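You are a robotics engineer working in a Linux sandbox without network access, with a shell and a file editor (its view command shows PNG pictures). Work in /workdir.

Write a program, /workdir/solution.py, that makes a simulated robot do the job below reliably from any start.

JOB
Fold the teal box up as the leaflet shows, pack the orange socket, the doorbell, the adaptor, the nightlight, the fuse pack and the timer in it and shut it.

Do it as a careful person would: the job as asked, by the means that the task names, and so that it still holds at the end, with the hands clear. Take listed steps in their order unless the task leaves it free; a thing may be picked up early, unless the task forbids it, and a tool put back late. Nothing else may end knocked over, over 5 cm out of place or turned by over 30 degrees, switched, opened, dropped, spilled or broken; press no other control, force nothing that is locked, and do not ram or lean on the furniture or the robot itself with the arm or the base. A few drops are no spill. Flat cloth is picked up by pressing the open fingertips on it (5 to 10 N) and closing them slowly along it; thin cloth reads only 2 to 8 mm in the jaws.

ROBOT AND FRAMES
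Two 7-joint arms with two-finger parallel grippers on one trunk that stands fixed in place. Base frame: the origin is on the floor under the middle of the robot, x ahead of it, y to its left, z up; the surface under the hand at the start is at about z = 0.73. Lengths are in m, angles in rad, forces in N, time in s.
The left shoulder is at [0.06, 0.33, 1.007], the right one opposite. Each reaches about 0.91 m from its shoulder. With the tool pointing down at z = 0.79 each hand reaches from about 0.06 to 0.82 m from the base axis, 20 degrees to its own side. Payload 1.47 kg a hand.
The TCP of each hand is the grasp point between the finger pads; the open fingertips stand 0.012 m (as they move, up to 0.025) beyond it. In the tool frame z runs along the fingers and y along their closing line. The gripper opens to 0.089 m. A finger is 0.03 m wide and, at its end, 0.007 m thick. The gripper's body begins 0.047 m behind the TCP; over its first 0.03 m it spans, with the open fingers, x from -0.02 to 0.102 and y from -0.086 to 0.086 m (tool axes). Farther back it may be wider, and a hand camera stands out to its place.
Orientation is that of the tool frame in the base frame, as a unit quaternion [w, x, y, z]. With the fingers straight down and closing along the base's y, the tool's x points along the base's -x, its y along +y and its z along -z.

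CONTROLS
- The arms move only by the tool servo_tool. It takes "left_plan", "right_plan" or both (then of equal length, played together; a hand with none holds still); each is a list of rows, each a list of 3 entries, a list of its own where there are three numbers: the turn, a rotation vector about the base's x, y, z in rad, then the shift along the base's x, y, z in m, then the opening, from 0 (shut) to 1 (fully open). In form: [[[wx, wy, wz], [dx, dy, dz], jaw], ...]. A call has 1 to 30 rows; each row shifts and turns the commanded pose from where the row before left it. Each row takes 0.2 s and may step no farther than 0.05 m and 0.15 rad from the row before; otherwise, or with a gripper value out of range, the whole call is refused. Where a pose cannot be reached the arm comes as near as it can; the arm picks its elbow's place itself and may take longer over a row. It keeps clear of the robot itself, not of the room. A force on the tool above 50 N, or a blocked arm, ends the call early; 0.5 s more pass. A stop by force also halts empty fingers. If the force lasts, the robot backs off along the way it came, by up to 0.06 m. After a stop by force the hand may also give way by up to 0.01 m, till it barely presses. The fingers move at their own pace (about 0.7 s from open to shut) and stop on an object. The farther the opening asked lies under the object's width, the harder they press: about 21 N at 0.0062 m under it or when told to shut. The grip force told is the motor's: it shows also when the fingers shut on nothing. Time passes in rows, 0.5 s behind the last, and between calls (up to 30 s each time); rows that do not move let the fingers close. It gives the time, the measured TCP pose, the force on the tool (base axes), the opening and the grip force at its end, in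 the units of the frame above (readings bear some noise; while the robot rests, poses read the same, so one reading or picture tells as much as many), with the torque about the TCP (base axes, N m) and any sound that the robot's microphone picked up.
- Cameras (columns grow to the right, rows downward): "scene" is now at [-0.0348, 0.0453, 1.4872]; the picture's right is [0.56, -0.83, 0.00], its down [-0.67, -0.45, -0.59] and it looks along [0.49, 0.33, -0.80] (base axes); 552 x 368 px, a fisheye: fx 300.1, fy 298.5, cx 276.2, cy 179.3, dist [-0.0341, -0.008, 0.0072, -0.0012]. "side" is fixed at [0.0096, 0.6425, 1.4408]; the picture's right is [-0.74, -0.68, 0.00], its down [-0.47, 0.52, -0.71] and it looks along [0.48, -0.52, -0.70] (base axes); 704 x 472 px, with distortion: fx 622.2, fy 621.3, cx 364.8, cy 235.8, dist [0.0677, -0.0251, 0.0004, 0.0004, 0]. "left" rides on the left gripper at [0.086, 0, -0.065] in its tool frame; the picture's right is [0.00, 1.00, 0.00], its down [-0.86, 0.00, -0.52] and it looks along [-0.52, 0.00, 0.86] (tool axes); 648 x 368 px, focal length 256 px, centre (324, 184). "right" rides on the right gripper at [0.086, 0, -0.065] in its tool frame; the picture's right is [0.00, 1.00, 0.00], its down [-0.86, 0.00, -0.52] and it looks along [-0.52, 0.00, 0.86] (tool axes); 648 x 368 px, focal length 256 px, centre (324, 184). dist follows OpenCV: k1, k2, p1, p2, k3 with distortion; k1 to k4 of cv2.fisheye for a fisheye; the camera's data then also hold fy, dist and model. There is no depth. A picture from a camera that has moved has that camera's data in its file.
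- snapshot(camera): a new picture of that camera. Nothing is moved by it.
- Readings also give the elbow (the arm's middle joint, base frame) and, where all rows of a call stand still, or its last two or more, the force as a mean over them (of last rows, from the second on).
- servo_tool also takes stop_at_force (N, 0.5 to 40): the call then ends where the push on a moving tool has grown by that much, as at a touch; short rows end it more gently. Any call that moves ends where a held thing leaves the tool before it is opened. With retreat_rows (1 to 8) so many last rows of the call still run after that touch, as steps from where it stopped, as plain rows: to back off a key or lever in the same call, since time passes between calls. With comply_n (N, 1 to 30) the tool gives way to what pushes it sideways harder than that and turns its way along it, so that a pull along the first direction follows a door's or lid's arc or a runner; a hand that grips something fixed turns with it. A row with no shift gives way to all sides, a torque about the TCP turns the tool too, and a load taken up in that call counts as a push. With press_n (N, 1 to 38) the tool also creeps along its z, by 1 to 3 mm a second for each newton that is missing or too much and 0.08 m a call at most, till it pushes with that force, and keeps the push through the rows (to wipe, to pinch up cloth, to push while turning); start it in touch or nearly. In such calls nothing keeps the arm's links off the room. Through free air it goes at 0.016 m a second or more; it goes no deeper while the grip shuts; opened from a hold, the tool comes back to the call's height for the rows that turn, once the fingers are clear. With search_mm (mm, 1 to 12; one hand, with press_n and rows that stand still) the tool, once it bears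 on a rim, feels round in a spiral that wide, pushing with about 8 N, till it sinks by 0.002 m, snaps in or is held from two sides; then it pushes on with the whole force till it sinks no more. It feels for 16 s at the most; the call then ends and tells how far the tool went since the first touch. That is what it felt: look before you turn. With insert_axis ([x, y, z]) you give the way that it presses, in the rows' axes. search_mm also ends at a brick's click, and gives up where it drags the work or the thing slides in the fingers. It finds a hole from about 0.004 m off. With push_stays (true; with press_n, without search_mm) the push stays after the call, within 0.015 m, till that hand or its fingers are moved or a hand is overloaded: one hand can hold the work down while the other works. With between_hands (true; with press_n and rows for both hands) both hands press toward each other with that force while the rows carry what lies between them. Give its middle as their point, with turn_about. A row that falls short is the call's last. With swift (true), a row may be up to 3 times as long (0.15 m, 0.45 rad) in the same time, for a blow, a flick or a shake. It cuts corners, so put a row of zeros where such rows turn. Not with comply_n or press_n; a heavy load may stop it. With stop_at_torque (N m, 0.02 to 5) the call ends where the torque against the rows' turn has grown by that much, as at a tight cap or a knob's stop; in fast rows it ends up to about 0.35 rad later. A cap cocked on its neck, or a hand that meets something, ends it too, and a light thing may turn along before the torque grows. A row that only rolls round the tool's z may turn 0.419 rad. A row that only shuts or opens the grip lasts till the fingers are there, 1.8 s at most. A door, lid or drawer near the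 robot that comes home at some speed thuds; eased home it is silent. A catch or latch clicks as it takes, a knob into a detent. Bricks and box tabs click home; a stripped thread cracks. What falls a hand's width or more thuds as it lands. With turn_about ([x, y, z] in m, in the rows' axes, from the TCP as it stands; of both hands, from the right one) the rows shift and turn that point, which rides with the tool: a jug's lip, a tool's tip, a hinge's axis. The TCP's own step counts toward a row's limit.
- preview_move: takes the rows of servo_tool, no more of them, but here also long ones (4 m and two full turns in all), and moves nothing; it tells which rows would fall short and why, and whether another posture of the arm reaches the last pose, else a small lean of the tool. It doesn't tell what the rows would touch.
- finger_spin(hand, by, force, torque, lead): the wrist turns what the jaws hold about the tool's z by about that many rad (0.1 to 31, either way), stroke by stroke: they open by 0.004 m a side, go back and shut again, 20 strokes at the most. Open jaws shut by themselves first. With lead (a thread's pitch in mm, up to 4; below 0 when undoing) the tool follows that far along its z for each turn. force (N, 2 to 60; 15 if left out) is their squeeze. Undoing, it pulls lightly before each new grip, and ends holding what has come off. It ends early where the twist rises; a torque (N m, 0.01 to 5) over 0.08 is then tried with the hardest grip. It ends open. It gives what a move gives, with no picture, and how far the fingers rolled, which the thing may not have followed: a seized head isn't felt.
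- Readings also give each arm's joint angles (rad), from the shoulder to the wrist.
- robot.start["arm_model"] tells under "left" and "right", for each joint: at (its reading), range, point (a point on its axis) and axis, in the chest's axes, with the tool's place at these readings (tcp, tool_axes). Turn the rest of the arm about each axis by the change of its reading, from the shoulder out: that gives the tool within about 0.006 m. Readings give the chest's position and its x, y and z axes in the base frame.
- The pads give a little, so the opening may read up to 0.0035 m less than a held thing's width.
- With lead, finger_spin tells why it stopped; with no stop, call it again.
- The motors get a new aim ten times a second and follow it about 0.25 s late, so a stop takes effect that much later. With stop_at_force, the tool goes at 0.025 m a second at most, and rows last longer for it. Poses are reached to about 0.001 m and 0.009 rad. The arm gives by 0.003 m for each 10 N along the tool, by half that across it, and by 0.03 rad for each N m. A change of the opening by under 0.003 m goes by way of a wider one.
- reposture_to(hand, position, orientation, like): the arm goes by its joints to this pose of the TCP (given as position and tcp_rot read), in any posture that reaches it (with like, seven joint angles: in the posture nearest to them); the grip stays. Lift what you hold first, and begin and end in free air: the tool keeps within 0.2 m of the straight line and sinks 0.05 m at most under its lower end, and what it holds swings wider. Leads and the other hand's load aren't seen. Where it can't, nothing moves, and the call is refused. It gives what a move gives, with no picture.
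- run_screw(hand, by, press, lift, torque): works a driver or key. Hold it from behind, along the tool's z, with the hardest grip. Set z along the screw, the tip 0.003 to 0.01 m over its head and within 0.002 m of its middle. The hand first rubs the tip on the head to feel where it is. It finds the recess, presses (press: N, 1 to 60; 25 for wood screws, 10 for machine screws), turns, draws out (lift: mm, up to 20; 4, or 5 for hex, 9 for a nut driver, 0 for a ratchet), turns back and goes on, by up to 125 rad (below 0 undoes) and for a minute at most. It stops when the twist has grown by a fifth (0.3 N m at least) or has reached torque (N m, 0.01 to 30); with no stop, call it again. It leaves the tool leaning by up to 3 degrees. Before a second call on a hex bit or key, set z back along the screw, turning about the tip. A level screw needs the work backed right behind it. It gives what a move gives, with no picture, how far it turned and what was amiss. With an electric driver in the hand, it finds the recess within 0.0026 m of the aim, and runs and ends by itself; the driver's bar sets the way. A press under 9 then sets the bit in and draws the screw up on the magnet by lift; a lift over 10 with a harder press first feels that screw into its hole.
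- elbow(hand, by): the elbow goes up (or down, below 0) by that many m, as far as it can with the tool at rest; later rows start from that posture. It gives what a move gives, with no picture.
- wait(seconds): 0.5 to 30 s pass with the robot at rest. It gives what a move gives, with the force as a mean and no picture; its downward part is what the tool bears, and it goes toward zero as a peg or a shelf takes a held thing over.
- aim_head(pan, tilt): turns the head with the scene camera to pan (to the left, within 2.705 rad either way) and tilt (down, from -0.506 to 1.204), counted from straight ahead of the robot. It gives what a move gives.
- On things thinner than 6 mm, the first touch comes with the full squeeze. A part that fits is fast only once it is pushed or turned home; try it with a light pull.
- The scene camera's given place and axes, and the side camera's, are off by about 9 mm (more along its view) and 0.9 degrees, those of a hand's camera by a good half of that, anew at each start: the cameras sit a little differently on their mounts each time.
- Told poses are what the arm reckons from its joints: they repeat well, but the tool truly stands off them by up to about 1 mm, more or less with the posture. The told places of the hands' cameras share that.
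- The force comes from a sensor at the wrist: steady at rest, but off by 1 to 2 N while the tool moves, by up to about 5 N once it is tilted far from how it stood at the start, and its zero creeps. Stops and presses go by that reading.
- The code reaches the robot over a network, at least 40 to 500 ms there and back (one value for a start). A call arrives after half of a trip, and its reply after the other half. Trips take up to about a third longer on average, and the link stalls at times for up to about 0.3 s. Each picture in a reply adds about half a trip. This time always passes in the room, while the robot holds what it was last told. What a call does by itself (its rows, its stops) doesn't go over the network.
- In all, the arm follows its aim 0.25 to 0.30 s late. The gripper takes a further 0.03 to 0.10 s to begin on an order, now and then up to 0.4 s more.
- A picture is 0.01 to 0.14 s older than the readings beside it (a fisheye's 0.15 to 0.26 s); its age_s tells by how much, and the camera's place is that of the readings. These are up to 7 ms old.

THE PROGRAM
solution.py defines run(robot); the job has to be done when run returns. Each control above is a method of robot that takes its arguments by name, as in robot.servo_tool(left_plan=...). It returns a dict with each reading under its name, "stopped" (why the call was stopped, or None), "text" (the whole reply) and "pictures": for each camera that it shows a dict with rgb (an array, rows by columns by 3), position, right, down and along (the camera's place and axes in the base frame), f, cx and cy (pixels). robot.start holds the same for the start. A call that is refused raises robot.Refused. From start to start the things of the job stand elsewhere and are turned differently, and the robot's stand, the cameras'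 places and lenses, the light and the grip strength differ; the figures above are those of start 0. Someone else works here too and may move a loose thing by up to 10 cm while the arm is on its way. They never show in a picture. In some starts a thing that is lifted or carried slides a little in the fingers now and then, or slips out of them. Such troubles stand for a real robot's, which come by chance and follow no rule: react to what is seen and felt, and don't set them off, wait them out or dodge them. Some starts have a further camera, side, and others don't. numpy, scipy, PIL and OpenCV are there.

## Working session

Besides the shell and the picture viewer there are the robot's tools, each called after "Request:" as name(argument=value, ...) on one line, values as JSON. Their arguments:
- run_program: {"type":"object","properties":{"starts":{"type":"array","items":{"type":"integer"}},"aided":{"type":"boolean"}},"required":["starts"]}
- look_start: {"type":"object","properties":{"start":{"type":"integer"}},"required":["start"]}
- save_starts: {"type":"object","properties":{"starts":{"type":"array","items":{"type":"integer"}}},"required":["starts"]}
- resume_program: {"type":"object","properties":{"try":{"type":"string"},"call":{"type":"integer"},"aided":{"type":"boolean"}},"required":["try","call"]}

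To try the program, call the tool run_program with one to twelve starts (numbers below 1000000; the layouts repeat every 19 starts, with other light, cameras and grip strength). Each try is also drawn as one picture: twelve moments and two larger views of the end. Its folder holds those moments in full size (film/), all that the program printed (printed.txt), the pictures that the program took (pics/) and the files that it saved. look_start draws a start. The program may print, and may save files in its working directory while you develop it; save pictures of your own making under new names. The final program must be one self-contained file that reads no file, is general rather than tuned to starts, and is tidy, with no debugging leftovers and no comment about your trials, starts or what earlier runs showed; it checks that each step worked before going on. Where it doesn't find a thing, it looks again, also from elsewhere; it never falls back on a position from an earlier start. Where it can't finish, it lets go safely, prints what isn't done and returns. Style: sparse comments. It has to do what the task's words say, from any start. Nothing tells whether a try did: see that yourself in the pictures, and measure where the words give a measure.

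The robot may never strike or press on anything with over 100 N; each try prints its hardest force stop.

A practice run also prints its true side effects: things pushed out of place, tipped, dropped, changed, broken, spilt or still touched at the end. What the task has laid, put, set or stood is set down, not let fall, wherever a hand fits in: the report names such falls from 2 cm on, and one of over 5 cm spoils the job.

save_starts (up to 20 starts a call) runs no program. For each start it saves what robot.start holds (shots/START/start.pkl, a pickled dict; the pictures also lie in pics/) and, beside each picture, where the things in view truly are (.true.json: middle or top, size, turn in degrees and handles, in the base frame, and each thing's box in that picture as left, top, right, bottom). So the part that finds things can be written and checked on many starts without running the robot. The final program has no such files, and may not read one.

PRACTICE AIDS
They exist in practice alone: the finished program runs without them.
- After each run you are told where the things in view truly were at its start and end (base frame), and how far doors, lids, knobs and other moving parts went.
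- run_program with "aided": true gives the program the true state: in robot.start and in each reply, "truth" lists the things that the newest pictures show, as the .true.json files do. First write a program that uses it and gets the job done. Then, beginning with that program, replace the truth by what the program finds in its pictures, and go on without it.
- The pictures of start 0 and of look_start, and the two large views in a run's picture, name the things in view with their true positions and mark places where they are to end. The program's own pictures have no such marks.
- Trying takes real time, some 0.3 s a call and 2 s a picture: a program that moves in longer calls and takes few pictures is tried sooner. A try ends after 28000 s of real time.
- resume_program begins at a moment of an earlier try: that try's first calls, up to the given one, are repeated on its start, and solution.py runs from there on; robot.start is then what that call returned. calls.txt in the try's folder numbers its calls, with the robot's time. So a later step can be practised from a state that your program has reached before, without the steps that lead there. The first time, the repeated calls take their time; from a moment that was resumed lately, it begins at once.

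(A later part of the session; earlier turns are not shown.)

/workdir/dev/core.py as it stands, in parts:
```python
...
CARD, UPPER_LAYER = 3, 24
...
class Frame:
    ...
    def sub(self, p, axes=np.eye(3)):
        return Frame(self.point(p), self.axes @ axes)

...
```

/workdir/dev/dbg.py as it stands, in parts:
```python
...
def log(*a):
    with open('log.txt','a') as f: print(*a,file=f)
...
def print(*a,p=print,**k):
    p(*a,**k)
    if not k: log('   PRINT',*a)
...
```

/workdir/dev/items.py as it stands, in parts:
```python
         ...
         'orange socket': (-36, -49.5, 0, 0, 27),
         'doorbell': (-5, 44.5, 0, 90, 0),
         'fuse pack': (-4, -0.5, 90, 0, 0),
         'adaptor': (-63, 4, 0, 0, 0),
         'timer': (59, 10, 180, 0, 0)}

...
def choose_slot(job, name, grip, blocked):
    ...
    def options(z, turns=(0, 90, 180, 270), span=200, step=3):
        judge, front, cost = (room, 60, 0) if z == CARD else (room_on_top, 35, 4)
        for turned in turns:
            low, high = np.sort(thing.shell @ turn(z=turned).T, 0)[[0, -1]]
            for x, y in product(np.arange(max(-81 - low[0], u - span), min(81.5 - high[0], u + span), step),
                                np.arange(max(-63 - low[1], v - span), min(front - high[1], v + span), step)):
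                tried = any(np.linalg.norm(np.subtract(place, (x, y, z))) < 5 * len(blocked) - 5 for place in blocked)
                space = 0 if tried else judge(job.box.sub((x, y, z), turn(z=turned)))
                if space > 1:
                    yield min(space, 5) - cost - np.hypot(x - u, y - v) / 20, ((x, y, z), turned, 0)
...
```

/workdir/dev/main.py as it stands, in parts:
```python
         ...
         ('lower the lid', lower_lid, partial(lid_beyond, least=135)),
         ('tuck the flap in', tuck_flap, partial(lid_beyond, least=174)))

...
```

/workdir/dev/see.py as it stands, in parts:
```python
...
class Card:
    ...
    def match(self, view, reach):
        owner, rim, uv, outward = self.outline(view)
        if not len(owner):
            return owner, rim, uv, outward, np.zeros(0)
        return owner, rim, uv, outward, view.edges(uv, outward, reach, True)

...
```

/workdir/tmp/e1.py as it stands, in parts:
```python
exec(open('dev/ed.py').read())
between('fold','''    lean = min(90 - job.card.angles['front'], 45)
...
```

```bash
cd /workdir && cat > tmp/e72.py <<'EOF'
exec(open('dev/ed.py').read())
sub('items', "'doorbell': (-5, 44.5, 0, 90, 0)", "'doorbell': (-5, 42.5, 0, 90, 0)")
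sub('items', "'fuse pack': (-4, -0.5, 90, 0, 0)", "'fuse pack': (-4, -2.5, 90, 0, 0)")
sub('items', "'adaptor': (-63, 4, 0, 0, 0)", "'adaptor': (-62, 4, 0, 0, 0)")
sub('items', "'timer': (59, 10, 180, 0, 0)", "'timer': (58, 10, 180, 0, 0)")
sub('items', "(room, 60, 0) if z == CARD", "(room, 58.5, 0) if z == CARD")
sub('main', "least=174", "least=177.5")
EOF
python3 tmp/e72.py; cat dev/ed.py; cat dev/core.py; grep -n "lets_lid_pass" dev/*.py
```

```text
def sub(f,a,b,n=1):
    f='/workdir/dev/'+f+'.py'; s=open(f).read(); assert a in s,(f,a); open(f,'w').write(s.replace(a,b) if n==0 else s.replace(a,b,n))
def between(f,a,b,new):
    f='/workdir/dev/'+f+'.py'; s=open(f).read(); i=s.index(a); j=s.index(b,i+1) if b else len(s); open(f,'w').write(s[:i]+new+s[j:])
import re
from collections import namedtuple
from contextlib import suppress
from functools import cached_property, partial
from itertools import product

import cv2
import numpy as np
from scipy.linalg import block_diag
from scipy.ndimage import binary_fill_holes, gaussian_filter, label, map_coordinates, maximum_filter1d
from scipy.optimize import least_squares
from scipy.spatial import KDTree
from scipy.spatial.transform import Rotation

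HANDS = ('left', 'right')
SIDE = {'left': 1, 'right': -1}
FULL_GAP = 88.8
TABLE = 0.73
CARD, UPPER_LAYER = 3, 24

Pose = namedtuple('Pose', 'p axes gap')


class Failed(Exception):
    pass


class Slipped(Failed):
    pass


def sin(a):
    return np.sin(np.radians(a))


def cos(a):
    return np.cos(np.radians(a))


def turn(x=0., y=0., z=0.):
    return Rotation.from_rotvec(np.radians([x, y, z])).as_matrix()


def aim(az, lean_x=0., lean_y=0.):
    """Axes of a hand that points down, its camera at azimuth az, its wrist leaning along x and y."""
    return turn(-lean_y, lean_x) @ turn(z=az) @ np.diag([1., -1., -1.])


def tip_depth(gap):
    """How far the fingertips stand beyond the TCP, in mm."""
    return np.sqrt(55 ** 2 - (gap / 2 - 8.9) ** 2) - 30


class Frame:
    """A frame whose own coordinates are in mm."""

    def __init__(self, origin, axes):
        self.origin, self.axes = np.array(origin, float), axes

    @classmethod
    def on_table(cls, x, y, yaw):
        return cls((x, y, TABLE), turn(z=yaw))

    @property
    def yaw(self):
        return np.degrees(np.arctan2(self.axes[1, 0], self.axes[0, 0]))

    def point(self, p):
        return self.origin + np.asarray(p, float) @ self.axes.T / 1000

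    def local(self, p):
        return (np.asarray(p) - self.origin) @ self.axes * 1000

    def sub(self, p, axes=np.eye(3)):
        return Frame(self.point(p), self.axes @ axes)

    def carried(self, old, new):
        """This frame after it has ridden with another from `old` to `new`."""
        return new.sub(old.local(self.origin), old.axes.T @ self.axes)

    def swung(self, p, axes):
        """This frame, turned about its point p."""
        return self.sub(p, axes).sub(-np.asarray(p, float))

    def pose(self, p, axes, gap=0., at=(0, 0, 0), grip=False):
        """The pose that has the point `at` of the hand, counted from the middle of its fingertips, at p."""
        axes = self.axes @ axes
        off = np.array([at[0], at[1], at[2] + tip_depth(gap)]) / 1000
        return Pose(self.point(p) - axes @ off, axes, 0. if grip else gap)


def raised(pose, by):
    return pose._replace(p=pose.p + (0, 0, by / 1000))


def drawn_back(pose, by):
    return pose._replace(p=pose.p - pose.axes[:, 2] * by / 1000)


def drawn_in(pose, by):
    return pose._replace(p=pose.p - (by / 1000, 0, 0))


def wrist_of(hand, pose):
    """The wrist's place, counted from the shoulder."""
    return pose.p - 0.247 * pose.axes[:, 2] - (0.06, 0.33 * SIDE[hand], 1.007)


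def within_reach(hand, pose):
    wrist = wrist_of(hand, pose)
    axial, radial = wrist @ pose.axes[:, 2], np.linalg.norm(np.cross(wrist, pose.axes[:, 2]))
    twist = angles_of(hand, pose)[0] - np.degrees(np.arctan2(wrist[1], wrist[0]))
    return np.hypot(axial, radial - 0.076) < 0.63 and np.linalg.norm(wrist) > 0.24 and abs(twist) < 150


def clearance(pose, points):
    """Roughly how far the nearest of the points is from the hand, in mm."""
    x, y, z = Frame(pose.p, pose.axes).local(points).T
    behind = tip_depth(pose.gap) - z
    finger = pose.gap / 2 + 7 + 0.44 * np.maximum(behind, 0)
    parts = ((0, 16, finger, 0, 71), (0, 30, 60 + pose.gap / 3, 66, 130), (55, 52, 40, 68, 120), (0, 50, 50, 120, 320))
    return min(np.maximum.reduce([abs(x - middle) - deep, abs(y) - wide, start - behind, behind - end]).min()
               for middle, deep, wide, start, end in parts)


def angles_of(hand, pose, twist=0.):
    """Inverse of aim, with the azimuth on the turn that is nearest to this twist of the wrist."""
    up = -pose.axes[:, 2]
    flat = np.hypot(up[0], up[1])
    lean = up[:2] / max(flat, 1e-9) * np.degrees(np.arctan2(flat, up[2]))
    x = turn(-lean[1], lean[0]).T @ pose.axes[:, 0]
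    wrist = wrist_of(hand, pose)
    middle = np.degrees(np.arctan2(wrist[1], wrist[0])) + twist
    az = (np.degrees(np.arctan2(x[1], x[0])) - middle + 180) % 360 - 180 + middle
    return np.array([az, *lean])


class Arms:
    def __init__(self, robot):
        self.robot, self.state, self.clicks = robot, robot.start, 0
        self.at, self.held = {}, {}
        for hand in HANDS:
            self.at[hand] = self.measured(hand)

    def call(self, control, **arguments):
        try:
            reply = getattr(self.robot, control)(**arguments)
        except self.robot.Refused as refusal:
            raise Failed(f'a call was refused: {refusal}') from None
        self.clicks += ' '.join(re.findall(r'heard: (.*)', reply['text'])).count('click')
        if control != 'snapshot':
            self.state = reply
        return reply

    def measured(self, hand):
        w, x, y, z = self.state[hand + '_tcp_rot']
        gap = self.at[hand].gap if hand in self.at else min(self.gap(hand), FULL_GAP)
        return Pose(np.array(self.state[hand + '_position']), Rotation.from_quat([x, y, z, w]).as_matrix(), gap)

    def gap(self, hand):
        return self.state[hand + '_finger_gap'] * 1000

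    def force(self, hand):
        return np.array(self.state[hand + '_ft_force'])

    def shifted(self, hand, by=(0, 0, 0), gap=None):
        now = self.at[hand]
        return Pose(now.p + np.asarray(by) / 1000, now.axes, now.gap if gap is None else gap)

    def spread(self, ways, step):
        """The poses of each row. Ways of equal length keep in step."""
        legs = {}
        for hand, way in ways.items():
            way = [way] if isinstance(way, Pose) else list(way)
            ends = [self.at[hand]] + way
            twist = SIDE[hand] * np.degrees(self.state[hand + '_joint angles'][6]) / 2
            turns = [angles_of(hand, self.at[hand], twist)] + [angles_of(hand, pose) for pose in way]
            legs[hand] = [(a.p, b.p, s, t, b.gap) for a, b, s, t in zip(ends, ends[1:], turns, turns[1:])]
        counts = {hand: [int(np.ceil(max(1, np.linalg.norm(q - p) * 1000 / step,
                                         (abs(t[0] - s[0]) + np.linalg.norm((t - s)[1:])) / 8.1) - 1e-6))
                         for p, q, s, t, _ in leg] for hand, leg in legs.items()}
        if len({len(c) for c in counts.values()}) == 1:
            counts = dict.fromkeys(counts, np.max(list(counts.values()), axis=0))
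        return {hand: [Pose(p + (q - p) * k / n, aim(*(s + (t - s) * k / n)), gap)
                       for (p, q, s, t, gap), n in zip(leg, counts[hand]) for k in range(1, n + 1)]
                for hand, leg in legs.items()}

    def rows(self, hand, poses):
        return [[Rotation.from_matrix(b.axes @ a.axes.T).as_rotvec().tolist(), (b.p - a.p).tolist(),
                 float(np.clip(b.gap / FULL_GAP, 0, 1))] for a, b in zip([self.at[hand]] + poses, poses)]

    def raise_elbow(self, hand):
        """Rolling a hand drags its elbow aside, till in the end a joint runs out."""
        _, pitch, swivel = np.degrees(self.state[hand + '_joint angles'][:3])
        if abs(swivel) > 20 and abs(pitch) > 8:
            self.call('elbow', hand=hand, by=0.3)

    def swing(self, hand, pose, like):
        """Goes by the joints to a posture like this one, on ways where rows would flip the wrist over."""
        turned = np.roll(Rotation.from_matrix(pose.axes).as_quat(), 1)
        with suppress(Failed):
            self.call('reposture_to', hand=hand, position=pose.p.tolist(), orientation=turned.tolist(),
                      like=np.radians(like).tolist())
        self.at[hand] = self.measured(hand)

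    def move(self, step=40., rest=1, in_air=False, **options):
        """Follows the ways given as left= and right=. Tells whether a touch ended the move."""
        ways = {hand: options.pop(hand) for hand in HANDS if hand in options}
        todo = self.spread(ways, step)
        length = max(map(len, todo.values())) + rest
        todo = {hand: poses + poses[-1:] * (length - len(poses)) for hand, poses in todo.items()}
        hitches, count = 0, 15 if in_air else 30
        while any(todo.values()):
            self.call('servo_tool', **{hand + '_plan': self.rows(hand, poses[:count]) for hand, poses in todo.items()},
                      **options)
            text, stopped = self.state['text'], self.state['stopped']
            row = re.search(r'stopped in row (\d+)', text)
            done = int(row.group(1)) if stopped and row else count
            for hand, poses in todo.items():
                self.at[hand] = poses[:done][-1]
                if stopped or hand + ' hand out of reach' in text:
                    self.at[hand] = self.measured(hand)
            self.mind_holds()
            if stopped and 'held thing' in text and hitches < 12:
                hitches += 1
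                todo = self.spread({hand: poses[max(done - 2, 0):] or poses[-1:] for hand, poses in todo.items()}, 48)
                length = max(map(len, todo.values()))
                todo = {hand: poses + poses[-1:] * (length - len(poses)) for hand, poses in todo.items()}
                continue
            if stopped and 'stop_at_force' in options and 'as much as was asked' in text:
                return True
            if stopped:
                raise Failed('a move was stopped: ' + str(stopped))
            for hand, poses in todo.items():
                if np.linalg.norm(self.at[hand].p - poses[:count][-1].p) > 0.004:
                    raise Failed(f'the {hand} hand cannot reach its place')
            todo = {hand: poses[count:] for hand, poses in todo.items()}
            for hand in todo if in_air else ():
                self.raise_elbow(hand)
        return False

    def grasps(self, hand, least, most):
        """Whether the shut jaws hold something of such a width. If so, notes that and where it was taken."""
        if least < self.gap(hand) < most:
            self.held[hand] = self.at[hand]._replace(gap=self.gap(hand))
        return hand in self.held

    def mind_holds(self):
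        for hand, taken in list(self.held.items()):
            if self.at[hand].gap or self.gap(hand) < taken.gap / 2:
                del self.held[hand]
                if not self.at[hand].gap:
                    raise Slipped(f'the {hand} hand has lost its hold')

    def both(self, way, **options):
        """Moves both hands; `way` gives each its way from its side, 1 for the left and -1 for the right."""
        return self.move(left=way(1), right=way(-1), **options)

    def travel(self, **ways):
        """A move through free air, after which the hands' places are reckoned anew."""
        self.move(rest=2, in_air=True, **ways)
        self.at.update({hand: self.measured(hand) for hand in ways})

    def lifted(self, hand, height):
        """The pose straight above the present one with the TCP at least that high over the table."""
        return raised(self.at[hand], max(0, height - (self.at[hand].p[2] - TABLE) * 1000))

    def jaws(self, rest=2, **gaps):
        self.move(rest=rest, **{hand: self.shifted(hand, gap=gap) for hand, gap in gaps.items()})

    def wait(self, seconds):
        self.call('wait', seconds=seconds)
dev/items.py:347:def lets_lid_pass(job, name):
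dev/items.py:360:            may_stay = attempt > 4 and lets_lid_pass(job, name) or attempt == 9 and job.in_tray(job.places[name].origin)
```

```bash
cd /workdir && for r in runs/071_start* runs/065_start*; do echo $r; grep -i -E "lid=|'lid'|lid " $r/printed.txt | tail -1 | cut -c1-260; done; cat dev/lg; cat dev/final
```

```text
runs/071_start142
runs/071_start143
runs/071_start144
runs/071_start145
runs/071_start146
runs/071_start147
runs/071_start148
runs/071_start149
runs/071_start150
runs/071_start151
runs/071_start159
runs/071_start160
runs/065_start130
runs/065_start131
runs/065_start132
runs/065_start133
runs/065_start134
runs/065_start135
runs/065_start136
runs/065_start137
runs/065_start138
runs/065_start139
runs/065_start140
runs/065_start141
#!/bin/bash
# lg RUN [pattern]
for d in runs/$1*; do echo "## $d"; grep -E "${2:-FAILED|NOT DONE|LOST|MOVED|False|PRINT|END|Error}" $d/log.txt | sed 's/ J\[[^]]*\]//g' | cut -c1-${W:-200}; done
#!/bin/sh
cd /workdir && cat dev/core.py dev/see.py dev/things.py dev/table.py dev/work.py dev/items.py dev/fold.py dev/main.py > solution.py && python3 -m py_compile solution.py && wc solution.py
```

```bash
cd /workdir && for r in runs/071_start* runs/065_start*; do echo -n "$r "; grep -E "lid" $r/log.txt | tail -1 | sed 's/ J\[[^]]*\]//g' | grep -oE "(back|lid)[^ ]* ?[0-9.-]+" | tr '\n' ' '; echo; done; grep -E "lid" runs/071_start148/log.txt | tail -2 | cut -c1-500; grep -i "pack\|SPOT" runs/071_start148/log.txt | tail -12 | cut -c1-200
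```

```text
runs/071_start142 lid:1796 
runs/071_start143 lid:1796 
runs/071_start144 lid:1796 
runs/071_start145 lid:1796 
runs/071_start146 lid:1796 
runs/071_start147 lid:1796 
runs/071_start148 lid:1796 
runs/071_start149 lid:1796 
runs/071_start150 lid:1796 
runs/071_start151 lid:1796 
runs/071_start159 lid:1796 
runs/071_start160 lid:1796 
runs/065_start130 lid:1748 
runs/065_start131 lid:1748 
runs/065_start132 lid:1748 
runs/065_start133 lid:1748 
runs/065_start134 lid:1748 
runs/065_start135 lid:1748 
runs/065_start136 lid:1748 
runs/065_start137 lid:1748 
runs/065_start138 lid:1748 
runs/065_start139 lid:1748 
runs/065_start140 lide_blank:1408 
runs/065_start141 
[451 1113] lower_lid:1792 |l [99.3  1.8 92.3] e[ 1.4 -0.9 -0.5] F[4.4 0.4 0.6] g39.5 J[ 25 -11  17 161  45  16  60] |r [-99.2   2.9  92.5] e[-1.4  0.2 -0.3] F[-2.3  0.1  1.4] g40.0 J[ 24 -12  18 161  46  16  59]
[453 1137] lower_lid:1796 |l [124.3  -5.1 161.5] e[ 0.5 -1.1 -1.3] F[ 1.3  0.4 -0.1] g54.5 J[ 18 -27  15 160  33  34  66] |r [-124.5   -4.   162.1] e[-0.7 -0.  -0.7] F[-0.4 -0.5  0.2] g54.8 J[ 17 -28  16 160  34  34  66]
   spot adaptor True [446. 351.] 90
   spot fuse pack True [445.3 274.8] 0
[394 989] pack:1369 |l [ -3.9  -0.4 149.7] e[ 0.3 -0.2 -0.3] F[0.9 0.4 0. ] g88.7 J[  37    1   13  131    0   48 -130]
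   spot fuse pack True [344.5  -4.4] -0 tray[-3.9 -1.7  3. ]
   spot adaptor True [445.6 350.4] 90
   spot adaptor True [445.4 350.9] 89
[415 1032] pack:1369 |l [-62.4   5.2 149.2] e[ 0.8  0.8 -0.8] F[0.8 0.2 0.2] g88.7 J[ 30   9  26 122  -5  50 -32] || left hand out of reach, approached as far as the arm can: row 1
   spot adaptor True [339.3 -65.2] 90 tray[-64.3   4.    3. ]
   spot timer True [626.6 275.5] -0
   spot timer True [626.7 275.5] -0
[436 1077] pack:1369 |l [ 58.5   9.3 150. ] e[0.  0.3 0. ] F[ 0.5 -0.   0. ] g88.7 J[ 13 -10  32 142   8  47 -51] || left hand out of reach, approached as far as the arm can: row 1
   spot timer True [334.5  58.4] -90 tray[59.   8.6  3. ]
```

```bash
cd /workdir && for r in runs/071_start* runs/065_start*; do echo -n "$r "; tail -6 $r/log.txt | grep -iE "box|fit|card|measure" | tail -1 | cut -c1-220; echo; done | grep -v '^$'; grep "spot.*tray" runs/071_start148/log.txt
```

```text
runs/071_start142    fit 411 [364.9   0.3] 89.9 sup((495), 521) 3s  fw=90 wt=87 iw=92 bw=87 l=93 lf=61 ls=90 llw=88 lfe=90 lbe=90 rs=90 rlw=88 rfe=89 rbe=90
runs/071_start143    fit 487 [376.4   0.2] 89.3 sup((488), 517) 3s  fw=90 wt=87 iw=92 bw=88 l=92 lf=61 ls=90 llw=88 lfe=89 lbe=90 rs=90 rlw=88 rfe=89 rbe=90
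runs/071_start144    fit 529 [377.3   1.6] 90.7 sup((477), 506) 3s  fw=89 wt=87 iw=92 bw=88 l=92 lf=61 ls=89 llw=88 lfe=89 lbe=89 rs=89 rlw=88 rfe=89 rbe=90
runs/071_start145    fit 442 [375.6   2. ] 90.0 sup((493), 518) 3s  fw=90 wt=87 iw=92 bw=88 l=92 lf=61 ls=90 llw=88 lfe=89 lbe=90 rs=89 rlw=88 rfe=89 rbe=90
runs/071_start146    fit 524 [332.9   1.5] 90.1 sup((462), 492) 3s  fw=90 wt=87 iw=92 bw=88 l=92 lf=61 ls=89 llw=88 lfe=89 lbe=91 rs=89 rlw=88 rfe=89 rbe=90
runs/071_start147    fit 473 [375.7  -0.4] 90.1 sup((492), 519) 3s  fw=89 wt=87 iw=92 bw=88 l=92 lf=61 ls=90 llw=88 lfe=89 lbe=90 rs=89 rlw=88 rfe=89 rbe=90
runs/071_start148    fit 482 [336.5  -0.8] 89.3 sup((439), 471) 3s  fw=90 wt=87 iw=92 bw=87 l=89 lf=61 ls=90 llw=88 lfe=89 lbe=89 rs=90 rlw=88 rfe=89 rbe=87
runs/071_start149    fit 501 [358.3   2.5] 89.6 sup((467), 497) 2s  fw=90 wt=87 iw=92 bw=87 l=93 lf=89 ls=90 llw=88 lfe=89 lbe=92 rs=90 rlw=88 rfe=89 rbe=91
runs/071_start150    fit 511 [375.8  -1.2] 89.0 sup((490), 520) 3s  fw=90 wt=87 iw=92 bw=87 l=93 lf=61 ls=90 llw=88 lfe=89 lbe=89 rs=90 rlw=88 rfe=89 rbe=90
runs/071_start151    fit 452 [366.8  -1. ] 89.9 sup((494), 518) 3s  fw=90 wt=87 iw=92 bw=87 l=93 lf=62 ls=90 llw=88 lfe=89 lbe=89 rs=89 rlw=88 rfe=89 rbe=89
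runs/071_start159    fit 402 [372.7   1.9] 90.4 sup((488), 518) 3s  fw=90 wt=87 iw=92 bw=88 l=93 lf=61 ls=91 llw=88 lfe=89 lbe=89 rs=90 rlw=88 rfe=89 rbe=91
runs/071_start160    fit 495 [373.9  -0.3] 90.3 sup((486), 529) 3s  fw=90 wt=87 iw=92 bw=87 l=92 lf=94 ls=90 llw=88 lfe=89 lbe=89 rs=89 rlw=88 rfe=89 rbe=89
runs/065_start130    fit 484 [357.9  -1.1] 89.9 sup((477), 507) 3s  fw=90 wt=87 iw=92 bw=87 l=93 lf=61 ls=89 llw=88 lfe=89 lbe=90 rs=90 rlw=88 rfe=90 rbe=90
runs/065_start131    fit 492 [374.2  -0.3] 89.2 sup((489), 516) 3s  fw=89 wt=87 iw=92 bw=88 l=92 lf=61 ls=90 llw=88 lfe=89 lbe=91 rs=89 rlw=88 rfe=90 rbe=90
runs/065_start132    fit 440 [374.4  -2. ] 89.5 sup((491), 516) 3s  fw=89 wt=87 iw=92 bw=88 l=92 lf=62 ls=90 llw=88 lfe=89 lbe=89 rs=89 rlw=88 rfe=89 rbe=90
runs/065_start133    fit 465 [321.5  -2.7] 89.6 sup((495), 521) 3s  fw=90 wt=87 iw=92 bw=87 l=93 lf=61 ls=90 llw=88 lfe=88 lbe=90 rs=90 rlw=88 rfe=90 rbe=89
runs/065_start134    fit 422 [375.9   1.8] 90.1 sup((493), 519) 3s  fw=90 wt=87 iw=92 bw=88 l=92 lf=61 ls=90 llw=88 lfe=89 lbe=89 rs=89 rlw=88 rfe=89 rbe=86
runs/065_start135    fit 475 [417.7   1.8] 89.8 sup((494), 519) 3s  fw=90 wt=87 iw=92 bw=88 l=92 lf=62 ls=90 llw=88 lfe=89 lbe=89 rs=89 rlw=88 rfe=89 rbe=91
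runs/065_start136    fit 465 [374.5   3.3] 89.7 sup((482), 515) 3s  fw=89 wt=87 iw=92 bw=88 l=93 lf=61 ls=90 llw=88 lfe=89 lbe=91 rs=89 rlw=88 rfe=90 rbe=91
runs/065_start137    fit 500 [420.   -0.6] 89.8 sup((481), 508) 3s  fw=90 wt=87 iw=92 bw=88 l=92 lf=62 ls=90 llw=88 lfe=89 lbe=90 rs=90 rlw=88 rfe=89 rbe=90
runs/065_start138    fit 473 [374.3  -1.5] 88.5 sup((493), 517) 3s  fw=89 wt=87 iw=92 bw=88 l=92 lf=61 ls=90 llw=88 lfe=89 lbe=89 rs=90 rlw=88 rfe=89 rbe=91
runs/065_start139    fit 477 [365.9  -0.2] 88.7 sup((494), 521) 3s  fw=89 wt=87 iw=92 bw=88 l=92 lf=61 ls=89 llw=88 lfe=89 lbe=89 rs=90 rlw=88 rfe=90 rbe=90
runs/065_start140 
runs/065_start141 
   spot nightlight True [395.1  41.4] 90 tray[ 42.1 -51.9   3. ]
   spot orange socket True [394.6 -38.4] -91 tray[-37.4 -51.4   3. ]
   spot doorbell True [297.7  -5.2] 90 tray[-4.9 45.   3. ]
   spot fuse pack True [344.5  -4.4] -0 tray[-3.9 -1.7  3. ]
   spot adaptor True [339.3 -65.2] 90 tray[-64.3   4.    3. ]
   spot timer True [334.5  58.4] -90 tray[59.   8.6  3. ]
```

```bash
cd /workdir && python3 - <<'EOF'
import re,glob,numpy as np
from collections import defaultdict
d=defaultdict(list)
for r in sorted(glob.glob('runs/071_start*')+glob.glob('runs/065_start*')):
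    last={}
    for l in open(r+'/log.txt'):
        m=re.match(r'\s+spot (.*) True \[(.*)\] (\S+) tray\[(.*)\]',l)
        if m: last[m[1]]=[float(x) for x in m[4].split()]+[float(m[3])]
    for k,v in last.items(): d[k].append(v)
for k,v in d.items():
    v=np.array(v); print(k,len(v)); print('  u',np.sort(v[:,0])); print('  v',np.sort(v[:,1])); print('  yaw',np.sort(v[:,3]))
EOF
```

```text
nightlight 21
  u [37.1 38.2 38.5 38.7 39.1 39.5 39.5 39.8 39.9 40.1 40.4 40.5 40.6 40.6
 40.7 40.8 41.2 41.3 41.6 42.1 42.3]
  v [-52.1 -51.9 -51.9 -51.8 -51.8 -51.8 -51.7 -51.7 -51.6 -51.6 -51.6 -51.6
 -51.5 -51.4 -51.2 -51.2 -51.2 -51.1 -51.  -50.7 -50.4]
  yaw [89. 89. 89. 90. 90. 90. 90. 90. 90. 90. 90. 90. 90. 90. 90. 90. 90. 90.
 90. 90. 91.]
orange socket 21
  u [-38.2 -37.5 -37.4 -37.3 -37.3 -37.  -36.9 -36.9 -36.9 -36.3 -36.2 -35.9
 -35.7 -35.6 -35.2 -35.  -34.9 -34.9 -34.5 -30.9 -30.4]
  v [-51.7 -51.5 -51.4 -51.  -50.9 -50.9 -50.8 -50.6 -50.6 -50.6 -50.5 -50.4
 -50.4 -50.3 -50.1 -50.  -50.  -50.  -49.9 -49.7 -49.6]
  yaw [-91. -91. -91. -90.  89.  89.  89.  89.  89.  89.  89.  89.  89.  89.
  89.  89.  89.  89.  90.  90.  90.]
doorbell 21
  u [-6.1 -6.  -5.9 -5.9 -5.6 -5.6 -5.6 -5.5 -5.5 -5.5 -5.4 -5.  -4.9 -4.5
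 -4.4 -4.4 -4.4 -4.3 -4.1 -3.8 -2.9]
  v [42.1 42.1 42.7 43.5 44.3 44.4 44.4 44.5 44.5 44.9 45.  45.1 45.1 45.2
 45.2 45.6 45.7 45.7 45.7 45.9 46.8]
  yaw [89. 89. 89. 90. 90. 90. 90. 90. 90. 90. 90. 90. 90. 90. 90. 90. 90. 90.
 90. 90. 90.]
fuse pack 20
  u [-4.7 -4.6 -4.4 -4.4 -4.4 -4.4 -4.3 -4.3 -4.2 -4.1 -4.  -4.  -3.9 -3.9
 -3.5 -3.4 -3.1 -2.8 -2.7 -2.4]
  v [-3.7 -3.3 -3.3 -3.1 -2.2 -2.1 -2.  -1.8 -1.8 -1.7 -1.6 -1.2 -1.2 -1.2
 -0.9 -0.2  0.   0.1  0.2  1. ]
  yaw [-1. -1. -0. -0. -0. -0. -0. -0.  0. -0. -0. -0.  0. -0. -0. -0.  0. -0.
 -0. -0.]
adaptor 22
  u [-64.8 -64.6 -64.3 -64.1 -64.1 -64.  -63.9 -63.9 -63.9 -63.8 -63.7 -63.7
 -63.6 -63.5 -63.5 -63.5 -63.2 -63.1 -62.9 -62.8 -60.7 -60.1]
  v [2.7 3.2 3.4 3.7 4.  4.3 4.5 4.7 4.8 4.9 5.  5.  5.3 5.4 5.4 5.5 5.7 6.
 6.1 6.2 6.2 9.3]
  yaw [87. 89. 89. 89. 89. 89. 89. 89. 89. 89. 90. 90. 90. 90. 90. 90. 90. 90.
 90. 90. 90. 91.]
timer 20
  u [57.  57.5 58.  58.1 58.1 58.4 58.4 58.7 58.8 58.9 59.  59.1 59.2 59.4
 59.4 59.9 59.9 60.  60.2 60.7]
  v [ 8.3  8.6  8.9  9.   9.2  9.3  9.4  9.5  9.6  9.8  9.8  9.8  9.9  9.9
 10.  10.1 10.4 10.5 10.5 10.9]
  yaw [-91. -91. -91. -91. -90. -90. -90. -90. -90. -90. -90. -90. -90. -90.
 -90. -90. -90. -90. -89. -89.]
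```

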